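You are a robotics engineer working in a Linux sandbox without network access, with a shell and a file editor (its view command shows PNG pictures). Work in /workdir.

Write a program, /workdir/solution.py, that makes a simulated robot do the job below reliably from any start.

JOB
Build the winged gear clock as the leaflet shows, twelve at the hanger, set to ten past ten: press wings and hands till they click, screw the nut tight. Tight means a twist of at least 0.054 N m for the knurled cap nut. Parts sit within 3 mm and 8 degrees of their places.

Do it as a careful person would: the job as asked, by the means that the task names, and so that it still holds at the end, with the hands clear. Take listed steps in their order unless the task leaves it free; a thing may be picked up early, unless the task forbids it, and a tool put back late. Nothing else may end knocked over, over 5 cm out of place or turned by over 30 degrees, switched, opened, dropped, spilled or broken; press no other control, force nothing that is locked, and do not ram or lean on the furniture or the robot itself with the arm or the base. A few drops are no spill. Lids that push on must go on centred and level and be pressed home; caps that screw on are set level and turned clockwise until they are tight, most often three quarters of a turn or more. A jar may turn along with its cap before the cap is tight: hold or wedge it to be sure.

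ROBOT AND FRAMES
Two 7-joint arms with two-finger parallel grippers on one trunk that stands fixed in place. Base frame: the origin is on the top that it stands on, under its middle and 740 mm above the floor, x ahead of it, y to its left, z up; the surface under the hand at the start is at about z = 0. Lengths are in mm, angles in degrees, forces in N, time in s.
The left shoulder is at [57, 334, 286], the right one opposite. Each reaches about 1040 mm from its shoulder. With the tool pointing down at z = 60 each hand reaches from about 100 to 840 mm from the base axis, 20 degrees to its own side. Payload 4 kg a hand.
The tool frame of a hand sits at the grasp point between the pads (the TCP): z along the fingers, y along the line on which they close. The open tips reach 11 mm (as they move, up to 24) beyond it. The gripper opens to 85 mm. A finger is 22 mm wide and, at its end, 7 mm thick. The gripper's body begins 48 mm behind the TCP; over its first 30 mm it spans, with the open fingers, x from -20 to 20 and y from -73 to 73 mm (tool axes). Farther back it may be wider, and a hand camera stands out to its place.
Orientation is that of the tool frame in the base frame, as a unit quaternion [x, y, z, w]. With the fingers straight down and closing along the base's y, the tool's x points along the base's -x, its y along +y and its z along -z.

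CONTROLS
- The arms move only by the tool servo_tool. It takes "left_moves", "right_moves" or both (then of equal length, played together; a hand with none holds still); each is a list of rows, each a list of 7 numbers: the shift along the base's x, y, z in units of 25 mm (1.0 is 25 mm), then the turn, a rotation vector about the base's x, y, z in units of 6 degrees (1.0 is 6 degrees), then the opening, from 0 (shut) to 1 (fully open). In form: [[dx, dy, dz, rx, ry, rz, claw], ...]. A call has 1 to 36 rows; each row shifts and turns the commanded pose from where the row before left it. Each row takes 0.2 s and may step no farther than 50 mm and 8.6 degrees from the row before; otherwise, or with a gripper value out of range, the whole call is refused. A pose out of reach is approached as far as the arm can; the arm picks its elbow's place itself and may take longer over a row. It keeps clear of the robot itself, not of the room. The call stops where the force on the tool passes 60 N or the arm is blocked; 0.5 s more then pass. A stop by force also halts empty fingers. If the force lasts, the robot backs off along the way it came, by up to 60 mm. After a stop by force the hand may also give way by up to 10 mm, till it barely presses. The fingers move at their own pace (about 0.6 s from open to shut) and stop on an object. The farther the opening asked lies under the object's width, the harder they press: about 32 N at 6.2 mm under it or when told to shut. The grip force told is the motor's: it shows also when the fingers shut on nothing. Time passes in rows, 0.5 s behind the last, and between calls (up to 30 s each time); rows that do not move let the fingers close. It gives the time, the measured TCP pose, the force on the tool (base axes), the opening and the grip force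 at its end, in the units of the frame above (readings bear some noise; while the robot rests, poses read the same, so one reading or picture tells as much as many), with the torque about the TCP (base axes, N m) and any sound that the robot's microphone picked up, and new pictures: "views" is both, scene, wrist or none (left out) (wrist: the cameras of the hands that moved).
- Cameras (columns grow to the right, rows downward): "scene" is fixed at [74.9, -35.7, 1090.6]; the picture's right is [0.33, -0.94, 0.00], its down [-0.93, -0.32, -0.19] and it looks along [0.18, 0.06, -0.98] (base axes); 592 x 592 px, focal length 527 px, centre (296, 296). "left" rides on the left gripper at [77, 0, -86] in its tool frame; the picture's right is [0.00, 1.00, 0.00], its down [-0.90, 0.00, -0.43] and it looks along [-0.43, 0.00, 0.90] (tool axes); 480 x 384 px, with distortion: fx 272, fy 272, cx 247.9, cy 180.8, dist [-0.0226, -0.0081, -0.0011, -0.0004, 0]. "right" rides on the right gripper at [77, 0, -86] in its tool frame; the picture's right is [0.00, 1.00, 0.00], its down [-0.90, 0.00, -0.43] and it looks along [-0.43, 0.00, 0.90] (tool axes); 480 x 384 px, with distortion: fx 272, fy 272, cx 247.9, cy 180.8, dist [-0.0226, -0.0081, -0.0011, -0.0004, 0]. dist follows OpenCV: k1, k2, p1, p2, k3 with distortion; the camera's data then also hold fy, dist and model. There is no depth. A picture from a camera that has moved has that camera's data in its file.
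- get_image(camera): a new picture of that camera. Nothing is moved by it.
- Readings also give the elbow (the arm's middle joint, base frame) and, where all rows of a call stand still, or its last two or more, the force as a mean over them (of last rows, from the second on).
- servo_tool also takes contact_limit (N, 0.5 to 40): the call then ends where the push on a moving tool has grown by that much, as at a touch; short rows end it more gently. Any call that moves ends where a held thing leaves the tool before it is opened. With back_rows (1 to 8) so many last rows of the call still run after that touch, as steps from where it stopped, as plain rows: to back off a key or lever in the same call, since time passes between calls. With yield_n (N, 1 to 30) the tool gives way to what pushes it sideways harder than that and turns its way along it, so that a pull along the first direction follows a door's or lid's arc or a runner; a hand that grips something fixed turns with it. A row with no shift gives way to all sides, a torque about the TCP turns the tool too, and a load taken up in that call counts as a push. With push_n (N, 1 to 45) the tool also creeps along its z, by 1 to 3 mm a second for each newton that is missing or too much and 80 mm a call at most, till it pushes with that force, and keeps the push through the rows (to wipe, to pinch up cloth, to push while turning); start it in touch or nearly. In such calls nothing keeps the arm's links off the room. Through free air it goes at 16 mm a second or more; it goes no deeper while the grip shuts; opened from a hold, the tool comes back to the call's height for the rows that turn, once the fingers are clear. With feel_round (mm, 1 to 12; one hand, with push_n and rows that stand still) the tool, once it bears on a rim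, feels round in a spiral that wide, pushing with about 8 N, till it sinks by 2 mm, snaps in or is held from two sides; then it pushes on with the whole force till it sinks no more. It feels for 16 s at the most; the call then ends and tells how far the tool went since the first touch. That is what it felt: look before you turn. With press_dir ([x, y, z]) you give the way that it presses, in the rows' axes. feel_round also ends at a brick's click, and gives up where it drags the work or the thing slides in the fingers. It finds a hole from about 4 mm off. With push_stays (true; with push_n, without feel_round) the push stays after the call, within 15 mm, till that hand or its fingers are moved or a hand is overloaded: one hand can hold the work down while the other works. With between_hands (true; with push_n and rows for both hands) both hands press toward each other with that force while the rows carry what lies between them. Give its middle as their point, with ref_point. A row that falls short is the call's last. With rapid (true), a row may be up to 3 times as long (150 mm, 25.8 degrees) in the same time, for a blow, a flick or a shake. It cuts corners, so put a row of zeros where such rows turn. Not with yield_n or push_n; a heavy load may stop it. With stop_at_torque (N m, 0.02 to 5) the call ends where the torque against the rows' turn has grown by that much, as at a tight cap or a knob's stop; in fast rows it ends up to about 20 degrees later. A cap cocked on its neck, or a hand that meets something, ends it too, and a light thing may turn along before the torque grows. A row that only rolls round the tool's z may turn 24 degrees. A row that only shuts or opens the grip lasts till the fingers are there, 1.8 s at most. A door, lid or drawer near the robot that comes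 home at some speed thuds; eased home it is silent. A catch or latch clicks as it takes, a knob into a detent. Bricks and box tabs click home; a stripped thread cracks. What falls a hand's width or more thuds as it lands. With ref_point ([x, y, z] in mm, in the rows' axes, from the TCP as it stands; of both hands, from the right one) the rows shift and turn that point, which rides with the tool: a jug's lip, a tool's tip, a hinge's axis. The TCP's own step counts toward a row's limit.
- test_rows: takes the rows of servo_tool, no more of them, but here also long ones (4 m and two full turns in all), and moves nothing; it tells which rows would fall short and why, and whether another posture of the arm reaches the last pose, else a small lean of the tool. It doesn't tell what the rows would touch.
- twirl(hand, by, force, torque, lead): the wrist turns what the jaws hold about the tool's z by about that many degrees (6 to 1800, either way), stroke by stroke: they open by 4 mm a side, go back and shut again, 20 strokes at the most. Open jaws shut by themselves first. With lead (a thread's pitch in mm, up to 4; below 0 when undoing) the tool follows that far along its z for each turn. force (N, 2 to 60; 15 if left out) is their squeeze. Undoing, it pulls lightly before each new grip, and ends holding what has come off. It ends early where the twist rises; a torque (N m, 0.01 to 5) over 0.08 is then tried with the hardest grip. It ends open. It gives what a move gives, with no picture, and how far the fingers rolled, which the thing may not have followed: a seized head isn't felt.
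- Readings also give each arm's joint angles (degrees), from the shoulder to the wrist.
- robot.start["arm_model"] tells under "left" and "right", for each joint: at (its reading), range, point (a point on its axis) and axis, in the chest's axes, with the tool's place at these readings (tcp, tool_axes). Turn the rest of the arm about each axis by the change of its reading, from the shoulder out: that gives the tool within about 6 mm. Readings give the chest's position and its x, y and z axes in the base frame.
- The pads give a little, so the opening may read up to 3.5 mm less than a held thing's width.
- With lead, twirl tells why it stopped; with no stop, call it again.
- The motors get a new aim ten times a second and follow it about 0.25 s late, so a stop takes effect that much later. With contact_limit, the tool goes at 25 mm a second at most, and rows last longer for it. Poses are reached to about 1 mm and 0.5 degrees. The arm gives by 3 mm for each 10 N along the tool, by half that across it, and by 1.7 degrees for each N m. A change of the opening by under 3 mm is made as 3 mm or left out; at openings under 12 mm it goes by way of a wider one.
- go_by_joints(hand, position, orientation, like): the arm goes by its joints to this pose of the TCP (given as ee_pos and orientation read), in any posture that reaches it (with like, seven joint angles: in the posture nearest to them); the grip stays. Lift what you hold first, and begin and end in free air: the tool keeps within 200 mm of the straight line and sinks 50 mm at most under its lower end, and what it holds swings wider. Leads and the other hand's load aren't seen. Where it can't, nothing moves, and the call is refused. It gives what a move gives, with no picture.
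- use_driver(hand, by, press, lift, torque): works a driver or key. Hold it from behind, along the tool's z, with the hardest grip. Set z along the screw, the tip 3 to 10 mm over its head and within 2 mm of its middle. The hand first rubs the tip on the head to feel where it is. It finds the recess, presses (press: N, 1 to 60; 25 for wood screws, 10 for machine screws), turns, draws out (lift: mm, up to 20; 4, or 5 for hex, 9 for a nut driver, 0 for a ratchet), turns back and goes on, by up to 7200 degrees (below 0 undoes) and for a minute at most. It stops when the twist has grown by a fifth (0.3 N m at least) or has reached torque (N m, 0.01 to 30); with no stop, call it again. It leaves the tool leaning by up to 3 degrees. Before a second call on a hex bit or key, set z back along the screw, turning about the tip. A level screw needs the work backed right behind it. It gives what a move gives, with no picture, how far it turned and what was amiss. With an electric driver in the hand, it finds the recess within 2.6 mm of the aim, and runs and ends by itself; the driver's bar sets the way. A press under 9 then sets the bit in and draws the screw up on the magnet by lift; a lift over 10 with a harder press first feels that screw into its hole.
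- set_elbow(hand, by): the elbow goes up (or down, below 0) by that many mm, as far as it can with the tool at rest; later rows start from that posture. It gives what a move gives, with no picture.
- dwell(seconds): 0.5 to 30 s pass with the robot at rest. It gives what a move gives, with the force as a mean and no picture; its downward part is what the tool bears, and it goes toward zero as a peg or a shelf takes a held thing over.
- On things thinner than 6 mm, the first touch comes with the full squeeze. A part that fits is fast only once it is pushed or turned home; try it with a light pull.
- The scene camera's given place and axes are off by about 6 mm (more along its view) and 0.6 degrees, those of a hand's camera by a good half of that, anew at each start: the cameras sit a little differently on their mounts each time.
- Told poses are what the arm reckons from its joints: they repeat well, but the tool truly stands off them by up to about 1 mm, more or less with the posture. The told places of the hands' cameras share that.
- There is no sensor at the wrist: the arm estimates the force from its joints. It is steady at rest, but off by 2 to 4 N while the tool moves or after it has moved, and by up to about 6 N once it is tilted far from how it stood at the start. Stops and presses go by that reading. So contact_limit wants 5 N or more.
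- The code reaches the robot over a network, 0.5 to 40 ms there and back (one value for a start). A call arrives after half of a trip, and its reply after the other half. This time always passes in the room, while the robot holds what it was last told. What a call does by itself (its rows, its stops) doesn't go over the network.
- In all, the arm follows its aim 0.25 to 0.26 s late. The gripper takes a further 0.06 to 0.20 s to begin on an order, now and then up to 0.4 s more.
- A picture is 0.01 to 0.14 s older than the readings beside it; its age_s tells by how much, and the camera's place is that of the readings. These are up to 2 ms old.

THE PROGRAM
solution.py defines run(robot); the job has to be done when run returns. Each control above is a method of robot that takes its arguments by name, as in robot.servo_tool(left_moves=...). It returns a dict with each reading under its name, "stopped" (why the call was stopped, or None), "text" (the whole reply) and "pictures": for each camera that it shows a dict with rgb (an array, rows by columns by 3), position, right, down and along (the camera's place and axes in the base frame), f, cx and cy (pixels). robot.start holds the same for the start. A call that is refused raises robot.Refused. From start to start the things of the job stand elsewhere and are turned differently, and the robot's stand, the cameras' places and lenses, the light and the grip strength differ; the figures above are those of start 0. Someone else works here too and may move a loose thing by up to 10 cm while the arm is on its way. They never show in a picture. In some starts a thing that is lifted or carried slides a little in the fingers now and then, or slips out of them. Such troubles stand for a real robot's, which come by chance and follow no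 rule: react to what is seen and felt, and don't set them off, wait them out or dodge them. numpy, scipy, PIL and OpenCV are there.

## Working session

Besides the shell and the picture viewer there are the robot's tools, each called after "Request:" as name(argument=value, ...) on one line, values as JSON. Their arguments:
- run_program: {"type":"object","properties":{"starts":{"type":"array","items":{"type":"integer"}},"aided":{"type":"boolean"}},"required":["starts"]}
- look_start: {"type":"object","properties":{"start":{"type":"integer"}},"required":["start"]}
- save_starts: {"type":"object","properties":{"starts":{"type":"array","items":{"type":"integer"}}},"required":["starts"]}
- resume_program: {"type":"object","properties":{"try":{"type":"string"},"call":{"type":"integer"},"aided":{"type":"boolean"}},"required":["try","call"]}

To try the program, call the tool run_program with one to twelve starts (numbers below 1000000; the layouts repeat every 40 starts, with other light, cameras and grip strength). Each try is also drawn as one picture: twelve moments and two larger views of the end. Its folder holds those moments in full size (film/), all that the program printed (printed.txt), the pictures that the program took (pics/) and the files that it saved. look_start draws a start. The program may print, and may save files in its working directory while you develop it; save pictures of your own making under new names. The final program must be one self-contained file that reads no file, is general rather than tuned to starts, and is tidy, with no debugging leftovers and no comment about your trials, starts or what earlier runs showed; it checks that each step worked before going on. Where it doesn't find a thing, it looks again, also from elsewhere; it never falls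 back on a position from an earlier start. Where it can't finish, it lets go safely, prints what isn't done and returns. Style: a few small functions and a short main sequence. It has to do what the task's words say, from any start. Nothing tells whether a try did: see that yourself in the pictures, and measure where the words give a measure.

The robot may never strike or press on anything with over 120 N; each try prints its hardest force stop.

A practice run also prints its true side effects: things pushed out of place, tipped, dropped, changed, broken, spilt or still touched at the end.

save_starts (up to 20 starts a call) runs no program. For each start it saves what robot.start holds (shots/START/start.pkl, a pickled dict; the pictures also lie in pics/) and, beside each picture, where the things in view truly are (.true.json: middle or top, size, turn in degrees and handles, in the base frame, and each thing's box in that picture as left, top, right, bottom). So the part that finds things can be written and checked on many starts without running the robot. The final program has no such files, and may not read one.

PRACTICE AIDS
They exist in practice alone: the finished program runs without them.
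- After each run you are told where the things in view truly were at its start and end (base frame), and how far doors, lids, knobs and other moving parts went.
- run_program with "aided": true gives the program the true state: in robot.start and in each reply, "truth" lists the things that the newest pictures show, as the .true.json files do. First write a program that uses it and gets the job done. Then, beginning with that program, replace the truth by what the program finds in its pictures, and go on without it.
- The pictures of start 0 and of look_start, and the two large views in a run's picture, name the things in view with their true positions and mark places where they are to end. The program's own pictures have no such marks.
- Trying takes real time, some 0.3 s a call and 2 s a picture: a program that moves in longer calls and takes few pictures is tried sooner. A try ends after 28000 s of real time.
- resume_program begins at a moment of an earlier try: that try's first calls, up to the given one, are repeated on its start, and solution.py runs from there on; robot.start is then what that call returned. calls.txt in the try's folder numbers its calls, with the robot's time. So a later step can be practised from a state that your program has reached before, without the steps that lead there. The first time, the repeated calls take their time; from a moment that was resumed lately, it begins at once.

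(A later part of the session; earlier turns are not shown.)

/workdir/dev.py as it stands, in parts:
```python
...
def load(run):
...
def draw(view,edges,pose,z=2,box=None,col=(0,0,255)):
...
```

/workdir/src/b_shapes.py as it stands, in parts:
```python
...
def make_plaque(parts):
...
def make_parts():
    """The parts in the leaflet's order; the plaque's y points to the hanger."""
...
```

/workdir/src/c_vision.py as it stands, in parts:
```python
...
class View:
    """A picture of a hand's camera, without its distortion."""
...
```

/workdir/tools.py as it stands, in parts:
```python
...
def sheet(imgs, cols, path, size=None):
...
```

```bash
cd /workdir; cat src/g_main.py hooks.py dev.py
```

```text
# ---------------------------------------------------------------- handling the parts

TRIES = 10
NUT_TORQUE, NUT_TRAVEL = 0.09, 5
NUDGES = [(0, 0), (0, 0), (1, 0), (-1, 0), (0, 1), (0, -1), (2, 0), (-2, 0)]


def check_grip(arm, part):
    if abs(arm.width - part.width + 0.5) > 3:
        raise Setback("it is not in the fingers")


def take(bench, part):
    """Shuts the fingers on the part; returns the grasp, and whether that suits its seat."""
    views = bench.confirm(part, None)
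    arm, grasp, to_seat = bench.plan(part, bench.arms)
    if arm is not bench.arm:
        views = bench.confirm(part, arm)
        arm, grasp, to_seat = bench.plan(part, [arm])
    across = (part.pose @ grasp)[:3, 1]
    arm.travel(moved(part.pose @ grasp, 50 * unit(UP - across[2] * across)), part.width + PLAY)
    view = arm.view()
    if match(part.edges, part.pose[None], [view], 1, part.colour)[0] < 0.1:
        raise Setback("it has been moved")
    part.pose, _ = search(part, views + [view], part.pose[None], FREE * 0.6, 0, part.colour)
    arm.move(moved(part.pose @ grasp, 40 * unit(UP - across[2] * across)), part.pose @ grasp, contact_limit=8)
    if length(origin(arm.pose) - origin(part.pose @ grasp)) > 3:
        raise Setback("the fingers met something")
    arm.move(opening=0)
    check_grip(arm, part)
    return grasp, to_seat


def release(arm, part):
    arm.move(opening=part.width + PLAY)
    arm.move(moved(arm.aim, -8 * arm.aim[:3, 2]), moved(arm.aim, 40 * UP - 8 * arm.aim[:3, 2]))


def set_down(bench, part, grasp):
    """Stands the held part on a free spot, from where it can be taken in a better way."""
    arm = bench.arm
    cost, _, end = bench.best_move(part, arm, grasp[None], 0, False, held=True)
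    end = end if cost < np.inf else part.pose @ grasp
    part.pose = end @ inv(grasp)
    arm.travel(moved(end, 30 * UP))
    arm.move(moved(end, -12 * UP), contact_limit=6)
    arm.rise(1)
    release(arm, part)


def line_up(bench, part, grasp):
    """Brings the held part just over its seat, steering by the hand's camera; returns the grasp and the way down's end."""
    arm, seen = bench.arm, False
    for _ in range(8):
        cost, _, end = bench.best_move(part, arm, moved(grasp, 1.5 * UP)[None], 0, True, held=True)
        if cost == np.inf:
            raise Setback("its seat is out of reach with this grasp")
        end = moved(end, -1.5 * UP)
        above = moved(end, (part.sink + 5) * UP)
        if seen and length(origin(above) - origin(arm.pose)) < 2.5:
            return grasp, end
        if seen and length((origin(above) - origin(arm.pose))[:2]) < 15:
            arm.move(moved(above, (arm.aim[2, 3] - above[2, 3]).clip(0) * UP), above, contact_limit=8)
        else:
            arm.travel(moved(end, (85 - part.seat[2, 3]) * UP))
        check_grip(arm, part)
        view = arm.view()
        grasp, _ = fit_held(part, grasp, view)
        part.pose = arm.pose @ inv(grasp)
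        seen = bench.see_plaque([view])
    raise Setback("it could not be lined up")


def put_on(bench, part, grasp):
    """Lowers the held part onto its pin; where it lands beside that, tries again a little aside."""
    arm = bench.arm
    for nudge in NUDGES:
        grasp, end = line_up(bench, part, grasp)
        end = moved(end, end[:3, :2] @ nudge * (1, 1, 0))
        arm.move(moved(end, (part.sink + 4) * UP))
        arm.move(moved(end, -3 * UP), contact_limit=6)
        check_grip(arm, part)
        view = arm.view()
        part.pose = arm.pose @ inv(fit_held(part, grasp, view)[0])
        if bench.see_plaque([view]) and arm.pose[2, 3] - end[2, 3] < min(6, 0.6 * part.sink):
            if length(origin(inv(bench.plaque.pose @ part.seat) @ part.pose)[:2]) < 2.5:
                part.seated = True
                return release(arm, part)
        arm.move(moved(arm.aim, (end[2, 3] + part.sink + 5 - arm.aim[2, 3]).clip(0) * UP))
    raise Setback("it did not go onto its pin")


def carry(bench, part):
    """Brings the part to its seat, or a step nearer to that."""
    grasp, to_seat = take(bench, part)
    try:
        bench.arm.rise(20)
        check_grip(bench.arm, part)
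        if to_seat:
            return put_on(bench, part, grasp)
    except Setback as setback:
        print(f"{part.name}: {setback}")
    check_grip(bench.arm, part)
    set_down(bench, part, grasp)


def hover(bench, part, tools, costs, opening):
    """Brings a hand over the seated part; returns the one of the tool poses (in the seat's frame) that it chose."""
    arm, pose = bench.best_pose(moved(bench.plaque.pose @ part.seat @ tools, 2 * UP), costs, Room(opening + 6, 16), but=[part])
    local = inv(bench.plaque.pose) @ moved(pose, -2 * UP)
    arm.travel(moved(pose, (100 - pose[2, 3]) * UP), opening)
    if not bench.see_plaque([arm.view()]) or length((origin(bench.plaque.pose @ local) - origin(pose))[:2]) > 10:
        raise Setback("the plaque has been moved")
    arm.move(moved(bench.plaque.pose @ local, (96 - pose[2, 3]) * UP))
    return bench.plaque.pose @ local


def press(bench, part):
    """Presses the hub home with the finger tips, either side of the arbor for a hand, till it clicks."""
    opening = 9 * (part.kind == "hand")
    yaw, lean = combinations(range(0, 360, 15), (0, 10, -10, 20, -20))
    tips = frame(np.c_[10 * np.sign(lean), 0 * lean, 0 * lean - finger_drop(opening)])
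    pose = hover(bench, part, frame(part.height * UP) @ spin(yaw) @ spin(lean, 1) @ DOWN @ tips, np.abs(lean) / 5, opening)
    arm = bench.arm
    arm.move(moved(pose, -2 * UP), contact_limit=6)
    if arm.pose[2, 3] > pose[2, 3] + 8:
        raise Setback("the fingers met something")
    for force in 20, 32, 45:
        arm.move(*[arm.aim] * 6, push_n=force, press_dir=[0, 0, -1])
        if bench.clicked():
            break
    part.fast = bench.clicked()
    arm.rise(40)
    arm.opening = JAWS


def screw(bench, part):
    """Turns the nut down its thread till it is tight."""
    yaw = np.arange(0, 360, 15)
    pose = hover(bench, part, frame((4 + finger_drop(part.width)) * UP) @ spin(yaw) @ DOWN, 0, part.width + PLAY)
    arm = bench.arm
    if not arm.move(pose, contact_limit=8):
        raise Setback("the fingers met something")
    arm.move(opening=0)
    check_grip(arm, part)
    arm.move(*[arm.aim] * 4, push_n=8)
    part.fast = any(arm.twirl(1080, NUT_TORQUE) for _ in range(4)) and arm.twirl(180, NUT_TORQUE)
    arm.rise(40)


def turn_true(bench, part, misfit):
    """Turns a seated part by its hub to where it should point."""
    seat, arm = bench.plaque.pose @ part.seat, bench.arm
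    cost, grasp, _ = bench.best_move(part, arm, *bench.grasps[part], True)
    if cost == np.inf:
        raise Setback("there is no way to take it")
    arm.travel(moved(seat @ misfit @ grasp, 40 * UP), part.width + PLAY)
    if arm.move(seat @ misfit @ grasp, contact_limit=8):
        arm.move(opening=0)
        start = arm.aim
        arm.move(*(seat @ spin(-yaw_of(misfit) * share) @ inv(seat) @ start for share in np.arange(1, 9) / 8))
    release(arm, part)


def inspect(bench, part):
    """Looks at how the part sits and sets that right where it can; tells whether it sat as it should."""
    views = bench.look(origin(bench.plaque.pose @ part.seat), 190 if part.colour else 250)
    if not bench.see_plaque(views):
        return False
    misfit = bench.misfit(part, views)
    if misfit is None or length(origin(misfit)[:2]) > 2.2 or tilt_of(misfit) > 7 or misfit[2, 3] > 5:
        part.seated = False
        part.pose = part.pose if misfit is None else bench.plaque.pose @ part.seat @ misfit
        raise Setback("it is not on its seat")
    part.pose = bench.plaque.pose @ part.seat @ misfit
    if part.symmetry == 1 and abs(yaw_of(misfit)) > 4:
        turn_true(bench, part, misfit)
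    elif not part.fast or misfit[2, 3] > 2.5 - NUT_TRAVEL * (part.kind == "nut"):
        (screw if part.kind == "nut" else press)(bench, part)
    else:
        return True
    return False


def install(bench, part):
    """Gets the part onto its seat and makes it fast; tells whether that worked."""
    for _ in range(TRIES):
        try:
            if part.pose is None:
                bench.hunt(part, bench.plaque.place)
            if not part.seated:
                bench.hush()
                carry(bench, part)
            if part.seated and any(inspect(bench, part) for _ in range(3)):
                return True
        except (Setback, bench.robot.Refused) as setback:
            print(f"{part.name}: {setback}")
            bench.let_go(part)
    return False


def run(robot):
    bench = Bench(robot)
    left = list(bench.parts)
    try:
        bench.prepare()
        while left and install(bench, left[0]):
            left.pop(0)
    except (Setback, robot.Refused) as setback:
        print(setback)
    bench.stand_back()
    print("Not done: " + ", ".join(part.name for part in left) if left else "The clock is built.")


# ================================================================ practice logging
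import pickle, time, traceback, types
np.set_printoptions(precision=1, suppress=True, linewidth=200)
NAME={'brass gear':'large brass gear','black gear':'small black gear','cap nut':'knurled cap nut'}
OFF={'left wing':(26.3,-16),'right wing':(-26.3,-16),'hour hand':(0,-18.5),'minute hand':(0,-29.5)}
LOG=[]; TRUTH={}; STATE=types.SimpleNamespace(tag='',t=0,calls=0,bench=None,depth=0)
def say(*a): print('%4d %5.0f'%(STATE.calls,STATE.t),' '*STATE.depth,*a)
def perr(p,P):
    t=TRUTH.get(NAME.get(p.name,p.name)); o=OFF.get(p.name,(0,0))
    if t is None or P is None: return ''
    return 'err %s t%.0f/%d y%.0f'%(apply(P,[[-o[0],-o[1],p.height/2]])[0]-t['centre'],tilt_of(P),t['tilt'],wrap(yaw_of(P)-t['yaw'],360/p.symmetry)*(t['tilt']<60 and 'cap' not in p.name))
class Spy:
    def __init__(self,robot): self.r=robot; self.start=robot.start; self.Refused=robot.Refused
    def __getattr__(self,name):
        def call(**k):
            STATE.calls+=1
            try: r=getattr(self.r,name)(**k)
            except self.Refused as e: say('REFUSED',name,str(e)[:200]); raise
            STATE.t=r.get('time_s',STATE.t)
            if name=='get_image':
                TRUTH.update({t['name']:t for t in r.get('truth',[])}); B=STATE.bench; A=B.arms[k['camera']=='right']
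                pic=dict(r['pictures'][A.side]); pic['rgb']=cv2.imencode('.png',pic['rgb'])[1]
                LOG.append(dict(name=STATE.tag,side=A.side,pic=pic,pose=A.pose,width=A.width,truth=r.get('truth',[]),call=STATE.calls,
                                poses={t.name:t.pose for t in B.things()},seated=[p.name for p in B.parts if p.seated]))
            if r.get('heard'): say('HEARD',r['heard'])
            if r.get('stopped') and 'as was asked' not in r['stopped'] and name!='twirl': say('STOPPED',name,r['stopped'][:160])
            if name=='twirl': say('twirl',r['stopped'],[l for l in r['text'].split('\n') if l.startswith(('fingers','strokes'))],r[k['hand']+'_ee_pos'])
            return r
        return call
def wrapf(owner,name,before=None,after=None):
    g=globals(); old=g[name] if owner is None else getattr(owner,name)
    def new(*a,**k):
        tag=STATE.tag
        if before: STATE.tag=tag+'/'+name; m=before(*a,**k); say(name,m) if m is not None else 0; STATE.depth+=1
        try: r=old(*a,**k)
        finally:
            if before: STATE.tag=tag; STATE.depth-=1
        if after: m=after(r,*a,**k); say(name,'#%d'%(len(LOG)-1),m) if m is not None else 0
        return r
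    if owner is None: g[name]=new
    else: setattr(owner,name,new)
def _init(r,b,robot): STATE.bench=b
wrapf(Bench,'__init__',None,_init)
def _inst(b,p): STATE.tag=p.name; return '=========== '+p.name
wrapf(None,'install',_inst)
for n in ('take','put_on','set_down','press','screw','turn_true'): wrapf(None,n,lambda *a:'')
for n in ('line_up','inspect'): wrapf(None,n,lambda *a:None)
wrapf(Bench,'hunt',lambda b,p,n:'%s near %s'%(p.name,n))
wrapf(Bench,'confirm',lambda *a:None,lambda r,b,p,a:'%s %.2f %s tilt %.0f %s'%(b.arm.side,p.score,p.place,tilt_of(p.pose),perr(p,p.pose)))
wrapf(Bench,'adjust',lambda *a:None,lambda r,b,a:'%s %s %s %s'%(a.side,origin(a.mount),turn_of(a.mount).round(2),[round(float(match(b.plaque.edges,b.plaque.pose[None],[v])[0]),2) for v in r]))
wrapf(Bench,'plan',None,lambda r,b,p,a:'%s lean %.0f hub %s %s'%(r[0].side,lean_in(r[1]),origin(inv(r[1])@frame((0,0,p.height/2))),'seat' if r[2] else 'STAGE'))
_fl=fit_lying; FL=[]
def fit_lying(p,V,spot,sup):
    r=_fl(p,V,spot,sup)
    if r[1]>.12: FL.append('%s %.2f%s'%(p.name[:5],r[1],'' if is_whole(p,r[0],V) else '-'))
    return r
def _rec(r,b,V,spot): m='%s %s missing %d'%(spot.round(),FL,len(b.missing())); FL.clear(); return m
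wrapf(Bench,'recognise',None,_rec)
_search=search
def search(thing,*a,**k):
    r=_search(thing,*a,**k); STATE.score=r[1]; return r
def _fp(r,b,V,reach):
    t=TRUTH.get('clock plaque'); P=b.plaque.pose
    return '%s %.2f %s %.1f %s'%(reach or '',STATE.score,origin(P),yaw_of(P),'' if r else 'NOT SEEN')+(' err %s %.0f'%((apply(P,[[0,9,32]])[0]-t['centre'])[:2],wrap(yaw_of(P)-t['yaw'])) if t else '')
wrapf(Bench,'fit_plaque',None,_fp)
wrapf(Bench,'see_ring',None,lambda r,b,*a:'%.2f %s'%(STATE.score,perr(b.ring,b.ring.pose)))
def _fh(r,p,g,v):
    hub=frame(np.r_[unit(origin(g)[:2])*p.band,p.height/2]); d=inv(g)@r[0]; P=v.tool@inv(r[0])
    return '%.2f hub %s turned %s w %.1f | on seat %s %.1f %s'%(r[1],origin(inv(r[0])@hub),turn_of(inv(d)),v.arm.width,origin(inv(STATE.bench.plaque.pose@p.seat)@P),wrap(yaw_of(inv(STATE.bench.plaque.pose@p.seat)@P),360/p.symmetry),perr(p,P))
wrapf(None,'fit_held',None,_fh)
wrapf(Bench,'misfit',None,lambda r,b,p,V:'%s %.2f %s'%(p.name,STATE.score,'None' if r is None else '%s tilt %.1f yaw %.1f %s'%(origin(r),tilt_of(r),wrap(yaw_of(r),360/p.symmetry),perr(p,b.plaque.pose@p.seat@r))))
def _mv(r,A,*P,**k):
    if 'contact_limit' in k or 'push_n' in k: return '%s %s off %s F %s'%(k,'' if r else 'touch',origin(A.pose)-origin(P[-1]),np.array(A.last[A.side+'_ft_force']))
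    if k.get('opening')==0: return 'shut %.1f'%A.width
def _rd(r,A,reply): A.last=reply
wrapf(Arm,'read',None,_rd); wrapf(Arm,'move',None,_mv)
_run=run
def run(robot):
    t0=time.time()
    try: _run(Spy(robot))
    except Exception: traceback.print_exc(file=__import__('sys').stdout)
    pickle.dump(dict(log=LOG,mounts={a.side:a.mount for a in STATE.bench.arms}),open('log.pkl','wb'))
    say('pictures',len(LOG),'real %.0f cpu %.0f'%(time.time()-t0,time.process_time()))
import pickle,glob,time,sys,types
for f in ('a_base','b_shapes','c_vision','d_arm','e_plan','f_bench'): exec(compile(open(f'/workdir/src/{f}.py').read(),f,'exec'))
from tools import sheet
np.set_printoptions(precision=2,suppress=True,linewidth=170)
RUNS=sorted(glob.glob('/workdir/runs/00[789]*'))
def load(run):
    log=pickle.load(open(run+'/log.pkl','rb'))
    arms={s:types.SimpleNamespace(mount=np.eye(4),side=s) for s in ('left','right')}
    try:
        for s,m in pickle.load(open(run+'/mounts.pkl','rb')).items(): arms[s].mount=m
    except FileNotFoundError: pass
    T={}
    for l in log:
        A=arms[l['side']]; A.pose=l['pose']; A.width=l['width']
        l['view']=View(l['pic'],A); T.update({t['name']:t for t in l['truth']}); l['T']=dict(T)
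    return log,arms
def tplaque(T): t=T['clock plaque']; return frame([*t['centre'][:2],0])@spin(t['yaw'])@frame([0,-9,0])
def draw(view,edges,pose,z=2,box=None,col=(0,0,255)):
    P=apply(pose,edges[:,:3]); eye=origin(inv(pose)@view.pose)
    a,b=[((eye-edges[:,:3])*n).sum(1)>0 for n in (edges[:,6:9],edges[:,9:12])]
    w=(a^b)+(a&b)*edges[:,12]
    uv=view.pixels(P); im=view.rgb[:,:,::-1].copy(); im=np.uint8(255*(im/255)**.75); im[view.clear==0]=im[view.clear==0]*[.85,1,0.6]+[30,0,0]
    o=np.zeros(2) if box is None else uv.mean(0)-box
    sz=(int(480*z),int(384*z)) if box is None else (int(2*box*z),)*2
    im=cv2.warpAffine(im,np.array([[z,0,-o[0]*z],[0,z,-o[1]*z]]),sz,flags=cv2.INTER_CUBIC)
    for p,k in zip((uv-o)*z,w):
        if k>0 and abs(p).max()<3000: cv2.circle(im,(int(p[0]*16),int(p[1]*16)),14,col if k==1 else (0,255,0),-1,cv2.LINE_AA,4)
    return im
NAME={'brass gear':'large brass gear','black gear':'small black gear','cap nut':'knurled cap nut'}
OFF={'left wing':(26.3,-16),'right wing':(-26.3,-16),'hour hand':(0,-18.5),'minute hand':(0,-29.5)}
def perr(p,P,T):
    t=T[NAME.get(p.name,p.name)]; o=OFF.get(p.name,(0,0))
    return apply(P,[[-o[0],-o[1],p.height/2]])[0]-t['centre'],tilt_of(P)-t['tilt'],wrap(yaw_of(P)-t['yaw'],360/p.symmetry)*(t['tilt']<60 and 'cap' not in p.name)
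def flat(t): return frame([*t['centre'][:2],0])@spin(t['yaw'])
def tpose(p,T):
    t=T[NAME.get(p.name,p.name)]; o=OFF.get(p.name,(0,0))
    return frame(t['centre'])@spin(t['yaw'])@frame([o[0],o[1],-p.height/2])
```

```bash
cd /workdir; cat tools.py | head -40; ls runs/013_start4 runs/013_start4/film; ls start0/pics; grep -n "=====" runs/013_start*/printed.txt
```

```text
import numpy as np, cv2, json, pickle, glob
def sheet(imgs, cols, path, size=None):
    if size: imgs=[cv2.resize(i,size,interpolation=cv2.INTER_AREA if size[0]<i.shape[1] else cv2.INTER_CUBIC) for i in imgs]
    h=max(i.shape[0] for i in imgs); w=max(i.shape[1] for i in imgs)
    rows=(len(imgs)+cols-1)//cols
    S=np.zeros((rows*h,cols*w,3),np.uint8)
    for k,i in enumerate(imgs):
        if i.ndim==2: i=cv2.cvtColor(i,cv2.COLOR_GRAY2BGR)
        S[k//cols*h:k//cols*h+i.shape[0],k%cols*w:k%cols*w+i.shape[1]]=i
    cv2.imwrite(path,S)
def project(pic, P):
    P=np.asarray(P,float)-np.asarray(pic['position'])
    x=P@np.asarray(pic['right']); y=P@np.asarray(pic['down']); z=P@np.asarray(pic['along'])
    x=x/z; y=y/z
    if 'dist' in pic:
        k1,k2,p1,p2,k3=pic['dist']; r2=x*x+y*y; g=1+k1*r2+k2*r2*r2+k3*r2**3
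        x,y=x*g+2*p1*x*y+p2*(r2+2*x*x), y*g+p1*(r2+2*y*y)+2*p2*x*y
    return np.stack([pic['f']*x+pic['cx'], pic.get('fy',pic['f'])*y+pic['cy']],-1)
def crop(pic,P,h=60,z=3,gamma=0.7):
    u,v=project(pic,P)
    M=np.array([[z,0,(h-u)*z],[0,z,(h-v)*z]])
    im=cv2.warpAffine(pic['rgb'][:,:,::-1].copy(),M,(int(2*h*z),int(2*h*z)),flags=cv2.INTER_CUBIC)
    return (255*(im/255.)**gamma).astype(np.uint8)
def truth(s):
    T={}
    for c in ['scene','left','right']:
        for t in json.load(open(f'shots/{s%40}/pics/000_{c}.true.json'))['things']: T[t['name']]=t
    return T
from scipy.spatial.transform import Rotation as Rot
def rz(a): return Rot.from_euler('z', a, degrees=True).as_matrix()
def rectify(pic,o,R,h,res,z=0):
    g=np.arange(-h,h,res)+res/2
    X,Y=np.meshgrid(g,-g)
    P=np.stack([X,Y,np.full_like(X,z)],-1)@R.T+o
    uv=project(pic,P).astype(np.float32)-0.5
    return cv2.remap(pic['rgb'][:,:,::-1].copy(),uv[...,0],uv[...,1],cv2.INTER_CUBIC)
def grid(im,h,res,step=10):
    im=im.copy()
    for k in np.arange(-int(h/step)*step,h,step):
        c=int((k+h)/res)
runs/013_start4:
calls.txt
film
film.png
log.pkl
pics
printed.txt
solution.py

runs/013_start4/film:
00_0s.png
01_63s.png
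02_112s.png
03_199s.png
04_312s.png
05_489s.png
06_677s.png
07_932s.png
08_1152s.png
09_1418s.png
10_1657s.png
11_2036s.png
000_left.json
000_left.png
000_right.json
000_right.png
000_scene.json
000_scene.png
runs/013_start35/printed.txt:15: 167   356  install =========== steel gear
runs/013_start35/printed.txt:33: 204   411  install =========== copper gear
runs/013_start35/printed.txt:51: 241   471  install =========== brass gear
runs/013_start35/printed.txt:72: 293   554  install =========== numeral ring
runs/013_start35/printed.txt:280: 609  1028  install =========== left wing
runs/013_start4/printed.txt:17: 180   378  install =========== steel gear
runs/013_start4/printed.txt:35: 217   441  install =========== copper gear
runs/013_start4/printed.txt:53: 255   500  install =========== brass gear
runs/013_start4/printed.txt:71: 293   559  install =========== numeral ring
runs/013_start4/printed.txt:150: 424   759  install =========== left wing
runs/013_start4/printed.txt:383: 791  1311  install =========== right wing
runs/013_start6/printed.txt:15: 162   340  install =========== steel gear
runs/013_start6/printed.txt:33: 199   404  install =========== copper gear
runs/013_start6/printed.txt:54: 238   465  install =========== brass gear
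runs/013_start6/printed.txt:72: 276   525  install =========== numeral ring
```

View /workdir/start0/pics/000_scene.png

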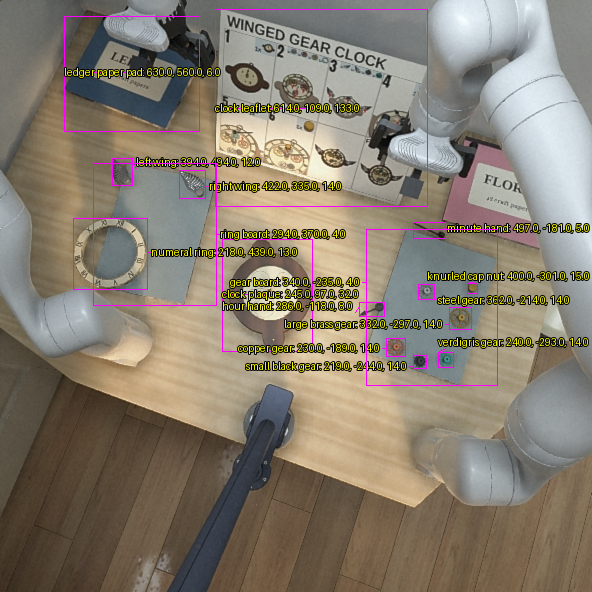

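```bash
cd /workdir; cat >> dev.py <<'E'
class Shot(dict):
    def __missing__(s,k):
        if k=='view':
            pic=dict(s['pic']); pic['rgb']=cv2.imdecode(pic['rgb'],1)
            A=types.SimpleNamespace(mount=s['mount'],side=s['side'],pose=s['pose'],width=s['width'])
            s[k]=View(pic,A); return s[k]
        raise KeyError(k)
def load2(run):
    d=pickle.load(open(glob.glob('/workdir/runs/'+run+'*/log.pkl')[0] if '/' not in run else run+'/log.pkl','rb')); T={}; out=[]
    for l in d['log']:
        T.update({t['name']:t for t in l['truth']}); l=Shot(l); l['T']=dict(T); l['mount']=d['mounts'][l['side']]; out.append(l)
    return out
E
sed -n 71,200p runs/013_start4/printed.txt | cut -c1-220
```

```text
 293   559  install =========== numeral ring
 293   559   take 
 301   571     see_ring #63 0.44 err [-0.9 -0.   1.1] t0/0 y-1
 301   571    confirm #63 left 0.00 [288.2 479.   14.1] tilt 0 err [-0.9 -0.   1.1] t0/0 y-1
 301   571    plan #63 left lean -0 hub [ -0. -67.  24.] seat
 306   582    move #64 {'contact_limit': 8}  off [-0.7 -0.8  0.3] F [-1.2  0.9  0.9]
 307   583    move #64 shut 18.0
 308   584   put_on 
 313   591     fit_held #65 0.35 hub [ 2.   1.4 26.2] turned [-3.3 -0.3 -2.1] w 17.7 | on seat [-1.8 -0.1 60.9] 1.9 err [0.  0.6 0.5] t3/4 y-1
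 313   591     fit_plaque #65  0.49 [316.3  70.3  -0.3] -47.6  err [-0.   0.4] 0
 314   595     move #65 {'contact_limit': 8}  off [ 0.1  0.4 -0.2] F [-1.   2.4  1. ]
 315   595     fit_held #66 0.42 hub [-0.2  1.5 25.8] turned [-0.2  0.3 -0. ] w 17.7 | on seat [-0.6  0.6  8.6] 0.2 err [-0.6  0.1 -0.2] t1/1 y-0
 315   595     fit_plaque #66  0.40 [316.   70.6   0.3] -48.2  err [-0.3  0.6] -0
 317   597    move #66 {'contact_limit': 6} touch off [ 0.9 -0.5  2.3] F [-2.   2.   1.7]
 318   597    fit_held #67 0.40 hub [ 0.   1.9 25.8] turned [ 0.2  0.7 -0.2] w 17.7 | on seat [ 0.6  0.3 -0.5] 0.3 err [-0.3  0.5  0.3] t1/0 y-1
 318   597    fit_plaque #67  0.29 [316.   70.6   0.3] -48.2 NOT SEEN err [-0.3  0.6] -0
 318   597    fit_plaque #67  0.29 [316.   70.8   0. ] -48.6 NOT SEEN err [-0.2  0.7] -1
 318   597    fit_plaque #67 120 0.29 [316.   70.8   0. ] -48.6 NOT SEEN err [-0.2  0.7] -1
 325   609    fit_plaque #69  0.45 [316.   70.4  -0.1] -47.8  err [-0.4  0.4] 0
 325   609    fit_plaque #69 160 0.45 [316.   70.4  -0.1] -47.8  err [-0.4  0.4] 0
 329   619     fit_held #70 0.40 hub [-0.1  1.  25.9] turned [0.6 0.3 0.1] w 17.7 | on seat [ 1.   0.3 68.3] -0.1 err [-0.2  0.9  0.6] t1/0 y-1
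 329   619     fit_plaque #70  0.50 [316.4  70.8  -0. ] -47.7  err [0.  0.8] 0
 330   623     move #70 {'contact_limit': 8}  off [ 0.  -0.7 -0. ] F [-1.   1.2  0.6]
 331   623     fit_held #71 0.42 hub [ 0.2  1.3 26. ] turned [-0.2  0.1 -0.1] w 17.7 | on seat [ 0.3 -0.2  9. ] 0.3 err [-0.6  0.4  0.5] t0/1 y-0
 331   623     fit_plaque #71  0.39 [316.2  70.7   0.1] -48.3  err [-0.   0.7] -0
 333   626    move #71 {'contact_limit': 6} touch off [-0.4  0.1  2.2] F [-1.1  2.   2.2]
 334   626    fit_held #72 0.39 hub [ 0.5  1.5 26.1] turned [0.1 0.5 0.1] w 17.7 | on seat [-0.4 -0.4 -0.5] 0.5 err [-0.3  0.9  0.1] t1/0 y-1
 334   626    fit_plaque #72  0.29 [316.2  70.7   0.1] -48.3 NOT SEEN err [-0.   0.7] -0
 334   626    fit_plaque #72  0.29 [316.   70.7  -0. ] -48.3 NOT SEEN err [-0.3  0.7] -0
 334   626    fit_plaque #72 120 0.29 [316.   70.7  -0. ] -48.3 NOT SEEN err [-0.3  0.7] -0
 341   640    fit_plaque #74  0.47 [315.8  70.6   0.2] -47.8  err [-0.5  0.7] 0
 341   640    fit_plaque #74 160 0.47 [315.8  70.6   0.2] -47.8  err [-0.5  0.7] 0
 344   644     STOPPED servo_tool stopped in row 1 (left hand): the held thing left the tool; the commanded pose is now the measured one
numeral ring: the arm stopped on its way
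numeral ring: it is not in the fingers
 346   646   take 
 354   657     see_ring #76 0.45 err [-0.1  0.7  0.3] t2/3 y-0
 354   657    confirm #76 left 0.00 [321.9  51.7  27.3] tilt 2 err [-0.1  0.7  0.3] t2/3 y-0
 354   657    plan #76 right lean -0 hub [ -0. -67.  24.] seat
 366   678     see_ring #78 0.44 err [-0.4  0.5  0.2] t3/3 y-0
 366   678    confirm #78 right 0.00 [321.6  51.5  27.2] tilt 3 err [-0.4  0.5  0.2] t3/3 y-0
 366   678    plan #78 right lean -0 hub [ -0. -67.  24.] seat
 371   685    move #79 {'contact_limit': 8}  off [ 0.1 -0.4 -0.5] F [ 1.1 -0.1  1.8]
 372   686    move #79 shut 18.9
 373   687   put_on 
 377   690     fit_held #80 0.32 hub [ 0.3  0.1 26.2] turned [ 1.1 -0.9 -1.1] w 18.9 | on seat [-0.6 -1.3 66.1] 1.1 err [-1.4  0.1 -0.3] t2/0 y0
 377   690     fit_plaque #80  0.45 [315.8  70.2   0.3] -47.6  err [-0.5  0.3] 0
 378   693     move #80 {'contact_limit': 8}  off [-0.3  0.   0.1] F [ 1.4 -0.3 -0.2]
 379   693     fit_held #81 0.35 hub [-0.4 -0.2 26.5] turned [-0.1 -0.   0.3] w 18.9 | on seat [-0.3  0.2  8.6] -0.3 err [-1.2  0.5 -0.6] t0/1 y0
 379   693     fit_plaque #81  0.35 [315.8  70.3   0.3] -47.5  err [-0.5  0.4] 1
 381   696    move #81 {'contact_limit': 6}  off [-0.5 -0.   1.2] F [ 0.3 -1.5  3.1]
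 382   696    fit_held #82 0.33 hub [ 0.1 -0.  26. ] turned [ 0.2 -2.8 -1.3] w 18.9 | on seat [-0.8 -1.6 -0.6] 1.3 err [-1.6 -0.1  0.2] t3/0 y1
 382   696    fit_plaque #82  0.28 [315.8  70.3   0.3] -47.5 NOT SEEN err [-0.5  0.4] 1
 382   696    fit_plaque #82  0.28 [315.5  70.1   0.2] -47.5 NOT SEEN err [-0.9  0.1] 1
 382   696    fit_plaque #82 120 0.28 [315.5  70.1   0.2] -47.5 NOT SEEN err [-0.9  0.1] 1
 389   706    fit_plaque #84  0.44 [316.   70.2  -0. ] -47.5  err [-0.4  0.2] 0
 389   706    fit_plaque #84 160 0.44 [316.   70.2  -0. ] -47.5  err [-0.4  0.2] 0
 393   714     fit_held #85 0.33 hub [-0.  -0.1 27.5] turned [-0.6 -0.6 -1.3] w 18.3 | on seat [-0.3 -0.7 65.1] 0.9 err [-1.8  0.  -0.4] t1/2 y-2
 393   714     fit_plaque #85  0.45 [315.2  70.    0.2] -47.5  err [-1.2  0.1] 1
 394   718     move #85 {'contact_limit': 8}  off [-0.5  0.2  0.5] F [1.1 1.9 1.4]
 395   718     fit_held #86 0.35 hub [-0.3  0.2 27.3] turned [-0.2  0.2  0.1] w 18.3 | on seat [0.3 0.3 9. ] -0.2 err [-1.4  0.  -0.3] t1/2 y-2
 395   718     fit_plaque #86  0.36 [315.3  70.    0.1] -47.5  err [-1.1  0.1] 1
 397   720    move #86 {'contact_limit': 6}  off [-0.2 -0.   1.2] F [0.3 0.1 3.1]
 398   720    fit_held #87 0.34 hub [-0.4  0.4 27. ] turned [ 1.  -1.5 -0.6] w 18.3 | on seat [-0.3 -0.2  0. ] 0.2 err [-0.9  0.   0.7] t2/0 y-1
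 398   720    fit_plaque #87  0.30 [315.3  70.    0.1] -47.5 NOT SEEN err [-1.1  0.1] 1
 398   720    fit_plaque #87  0.30 [315.6  69.8   0.1] -47.5 NOT SEEN err [-0.8 -0.1] 1
 398   720    fit_plaque #87 120 0.30 [315.6  69.8   0.1] -47.5 NOT SEEN err [-0.8 -0.1] 1
 405   730    fit_plaque #89  0.43 [316.   70.3  -0.1] -47.5  err [-0.4  0.4] 0
 405   730    fit_plaque #89 160 0.43 [316.   70.3  -0.1] -47.5  err [-0.4  0.4] 0
 409   739     fit_held #90 0.33 hub [-0.5 -0.1 27.5] turned [ 0.7 -0.6 -0.3] w 18.3 | on seat [-1.  -0.2 67.5] 0.4 err [-1.7 -0.2 -0.1] t1/0 y-1
 409   739     fit_plaque #90  0.46 [315.5  70.2   0.2] -47.6  err [-0.8  0.3] 0
 410   742     move #90 {'contact_limit': 8}  off [ 0.3  0.4 -0.5] F [ 1.  -0.7  1.6]
 411   742     fit_held #91 0.35 hub [-1.   0.5 27. ] turned [-0.2  0.1  0.1] w 18.3 | on seat [0.4 0.5 8.9] -0.2 err [-0.8  0.3 -0.4] t0/1 y-2
 411   742     fit_plaque #91  0.36 [315.5  69.7   0.4] -47.5  err [-0.8 -0.2] 1
 413   745    move #91 {'contact_limit': 6}  off [-0.   0.2  1. ] F [ 0.8 -0.7  4.3]
 414   745    fit_held #92 0.34 hub [-0.9  0.2 26.9] turned [ 1.5 -0.8 -0.1] w 18.3 | on seat [-0.3  1.3  0.3] 0.0 err [-1.6 -0.4  1.2] t2/0 y-1
 414   745    fit_plaque #92  0.33 [315.6  69.9  -0.2] -47.6  err [-0.8 -0. ] 0
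 424   759    fit_plaque #94  0.53 [315.5  70.   -0.1] -47.6  err [-0.9  0.1] 0
 424   759    misfit #94 numeral ring 0.44 [ 0.1  1.  -0.3] tilt 1.0 yaw 1.0 err [-0.7 -0.3  0.1] t1/0 y-1
 424   759  install =========== left wing
 424   759   take 
 437   782     recognise #96 [470. 402.  13.] ['left  0.36', 'right 0.15-', 'black 0.13-', 'hour  0.15', 'minut 0.15'] missing 0
 437   782    confirm #96 left 0.36 [470.6 401.8  13.3] tilt 4 err [-2.6  0.2 -1.1] t4/0 y-0
 437   782    plan #96 left lean -0 hub [ 0.  -0.  24.1] seat
 443   801    move #97 {'contact_limit': 8}  off [-0.5 -0.3  0.3] F [-1.7  0.4  1.8]
 444   802    move #97 shut 15.6
 445   803   put_on 
 450   810     fit_held #98 0.22 hub [-1.8  0.2 22.9] turned [0.4 0.7 4.9] w 15.6 | on seat [-1.7  0.2 67.8] -4.5 err [0.2 1.4 0.5] t1/3 y-3
 450   810     fit_plaque #98  0.38 [315.5  70.8  -0. ] -47.9  err [-0.8  0.8] 0
 451   813     move #98 {'contact_limit': 8}  off [-0.2  0.1 -0. ] F [-0.8  2.2  0.5]
 452   813     fit_held #99 0.25 hub [-1.7  0.5 22.9] turned [ 0.5 -0.2 -0. ] w 15.6 | on seat [-0.1 -0.2 15.9] -0.0 err [0.3 0.7 1.2] t1/3 y-3
 452   813     fit_plaque #99  0.33 [315.3  70.7  -0. ] -47.9  err [-1.   0.7] 0
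 454   816    move #99 {'contact_limit': 6} touch off [ 0.2 -0.7  3.9] F [-1.5  0.9  4.4]
 455   816    fit_held #100 0.25 hub [-1.8  0.6 23.1] turned [0.3 0.5 0.4] w 15.6 | on seat [ 0.5 -0.   0.8] -0.0 err [0.4 1.2 0.9] t1/3 y-4
 455   816    fit_plaque #100  0.27 [315.3  70.7  -0. ] -47.9 NOT SEEN err [-1.   0.7] 0
 455   816    fit_plaque #100  0.26 [316.   70.2   0.7] -48.2 NOT SEEN err [-0.3  0.2] -0
 455   816    fit_plaque #100 120 0.26 [316.   70.2   0.7] -48.2 NOT SEEN err [-0.3  0.2] -0
 462   826    fit_plaque #102  0.50 [315.4  70.8   0.1] -47.8  err [-0.9  0.8] 0
 462   826    fit_plaque #102 160 0.50 [315.4  70.8   0.1] -47.8  err [-0.9  0.8] 0
 466   832     fit_held #103 0.24 hub [-1.8  1.2 23.1] turned [ 0.2  1.1 -0.3] w 15.6 | on seat [ 0.5 -0.4 66.9] 0.2 err [-0.9  1.1  0.4] t1/4 y-4
 466   832     fit_plaque #103  0.39 [315.   70.8   0.1] -48.1  err [-1.3  0.8] -0
 467   836     move #103 {'contact_limit': 8}  off [ 0.  -0.1  0.4] F [-1.2  1.3  2. ]
 468   836     fit_held #104 0.25 hub [-1.9  1.  23.5] turned [ 0.  -0.2  0.4] w 15.6 | on seat [-0.1  0.1 16. ] -0.5 err [-0.4  0.2  0.2] t0/3 y-4
 468   836     fit_plaque #104  0.31 [315.6  70.6   0.4] -47.9  err [-0.8  0.6] 0
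 470   838    move #104 {'contact_limit': 6} touch off [-0.  -0.   2.6] F [-2.9  3.   3.2]
 471   838    fit_held #105 0.26 hub [-2.2  1.  23.2] turned [ 0.1 -0.  -0.3] w 15.6 | on seat [-0.5  0.  -0. ] 0.1 err [-0.8  0.9  0.6] t0/3 y-4
 471   838    fit_plaque #105  0.27 [315.6  70.6   0.4] -47.9 NOT SEEN err [-0.8  0.6] 0
 471   838    fit_plaque #105  0.26 [315.9  70.3   0.8] -48.4 NOT SEEN err [-0.4  0.3] -0
 471   838    fit_plaque #105 120 0.26 [315.9  70.3   0.8] -48.4 NOT SEEN err [-0.4  0.3] -0
 478   849    fit_plaque #107  0.52 [315.3  70.8   0.2] -48.2  err [-1.   0.8] -0
 478   849    fit_plaque #107 160 0.52 [315.3  70.8   0.2] -48.2  err [-1.   0.8] -0
 482   854     fit_held #108 0.21 hub [-2.8  1.1 22.8] turned [0.2 2.3 1.3] w 15.6 | on seat [-0.9 -0.1 68. ] -1.2 err [0.7 2.  1. ] t2/6 y-8
 482   854     fit_plaque #108  0.39 [315.3  71.    0. ] -48.2  err [-1.  1.] -0
 483   858     move #108 {'contact_limit': 8}  off [-0.1  0.1  0.2] F [-1.9  1.5  2.3]
 484   858     fit_held #109 0.22 hub [-3.4  0.1 21.5] turned [-0.2  2.6 -2. ] w 15.6 | on seat [-0.2  1.  17.6] 2.0 err [0.2 3.2 1.3] t3/4 y-6
 484   858     fit_plaque #109  0.31 [315.2  71.1   0.4] -48.2  err [-1.1  1.1] -0
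 486   860    move #109 {'contact_limit': 6} touch off [ 0.5 -0.3 10.2] F [-0.4  2.2  2.2]
 487   860    fit_held #110 0.23 hub [-2.9  0.6 22.4] turned [ 0.2  0.6 -3.1] w 15.6 | on seat [ 1.9 -0.4  6.2] 3.0 err [-1.   1.4  0.4] t1/1 y-3
 487   860    fit_plaque #110  0.09 [315.2  71.1   0.4] -48.2 NOT SEEN err [-1.1  1.1] -0
 487   860    fit_plaque #110  0.22 [315.7  70.9  -0.6] -150.8 NOT SEEN err [ -2.9 -12.9] -103
 487   860    fit_plaque #110 120 0.22 [315.7  70.9  -0.6] -150.8 NOT SEEN err [ -2.9 -12.9] -103
 494   870    fit_plaque #112  0.45 [315.4  71.1   0.3] -48.0  err [-0.9  1.1] 0
 494   870    fit_plaque #112 160 0.45 [315.4  71.1   0.3] -48.0  err [-0.9  1.1] 0
 498   877     fit_held #113 0.24 hub [-3.4  0.  21.2] turned [ 0.1  0.4 -1.4] w 15.6 | on seat [ 0.  -0.  66.7] 1.1 err [-0.   3.1  1.8] t1/2 y-5
 498   877     fit_plaque #113  0.39 [315.   71.1  -0.2] -48.1  err [-1.3  1.1] -0
 499   881     move #113 {'contact_limit': 8}  off [-0.5 -0.1 -0.2] F [-2.8  0.8  2.2]
 500   881     fit_held #114 0.23 hub [-3.3  0.1 21. ] turned [0.2 0.  0. ] w 15.6 | on seat [-0.1 -0.4 15.9] -0.3 err [0.  2.1 1.8] t0/2 y-4
 500   881     fit_plaque #114  0.24 [315.   71.1  -0.2] -48.1 NOT SEEN err [-1.3  1.1] -0
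 500   881     fit_plaque #114  0.18 [315.7  70.6   0.9] -142.9 NOT SEEN err [ -1.8 -12.6] -95
 500   881     fit_plaque #114 120 0.18 [315.7  70.6   0.9] -142.9 NOT SEEN err [ -1.8 -12.6] -95
```

```bash
cd /workdir; cat > t14.py <<'E'
from dev import *
L=load2('013_start4'); parts=make_parts(); pl=make_plaque(parts); P={p.name:p for p in parts}
ims=[]
for k in (67,98,99,100,110,114):
    l=L[k]; ims.append(draw(l['view'],pl.edges,l['poses']['plaque'],1.4))
sheet(ims,2,'v/a.png')
E
python t14.py
```

```text
(no output)
```

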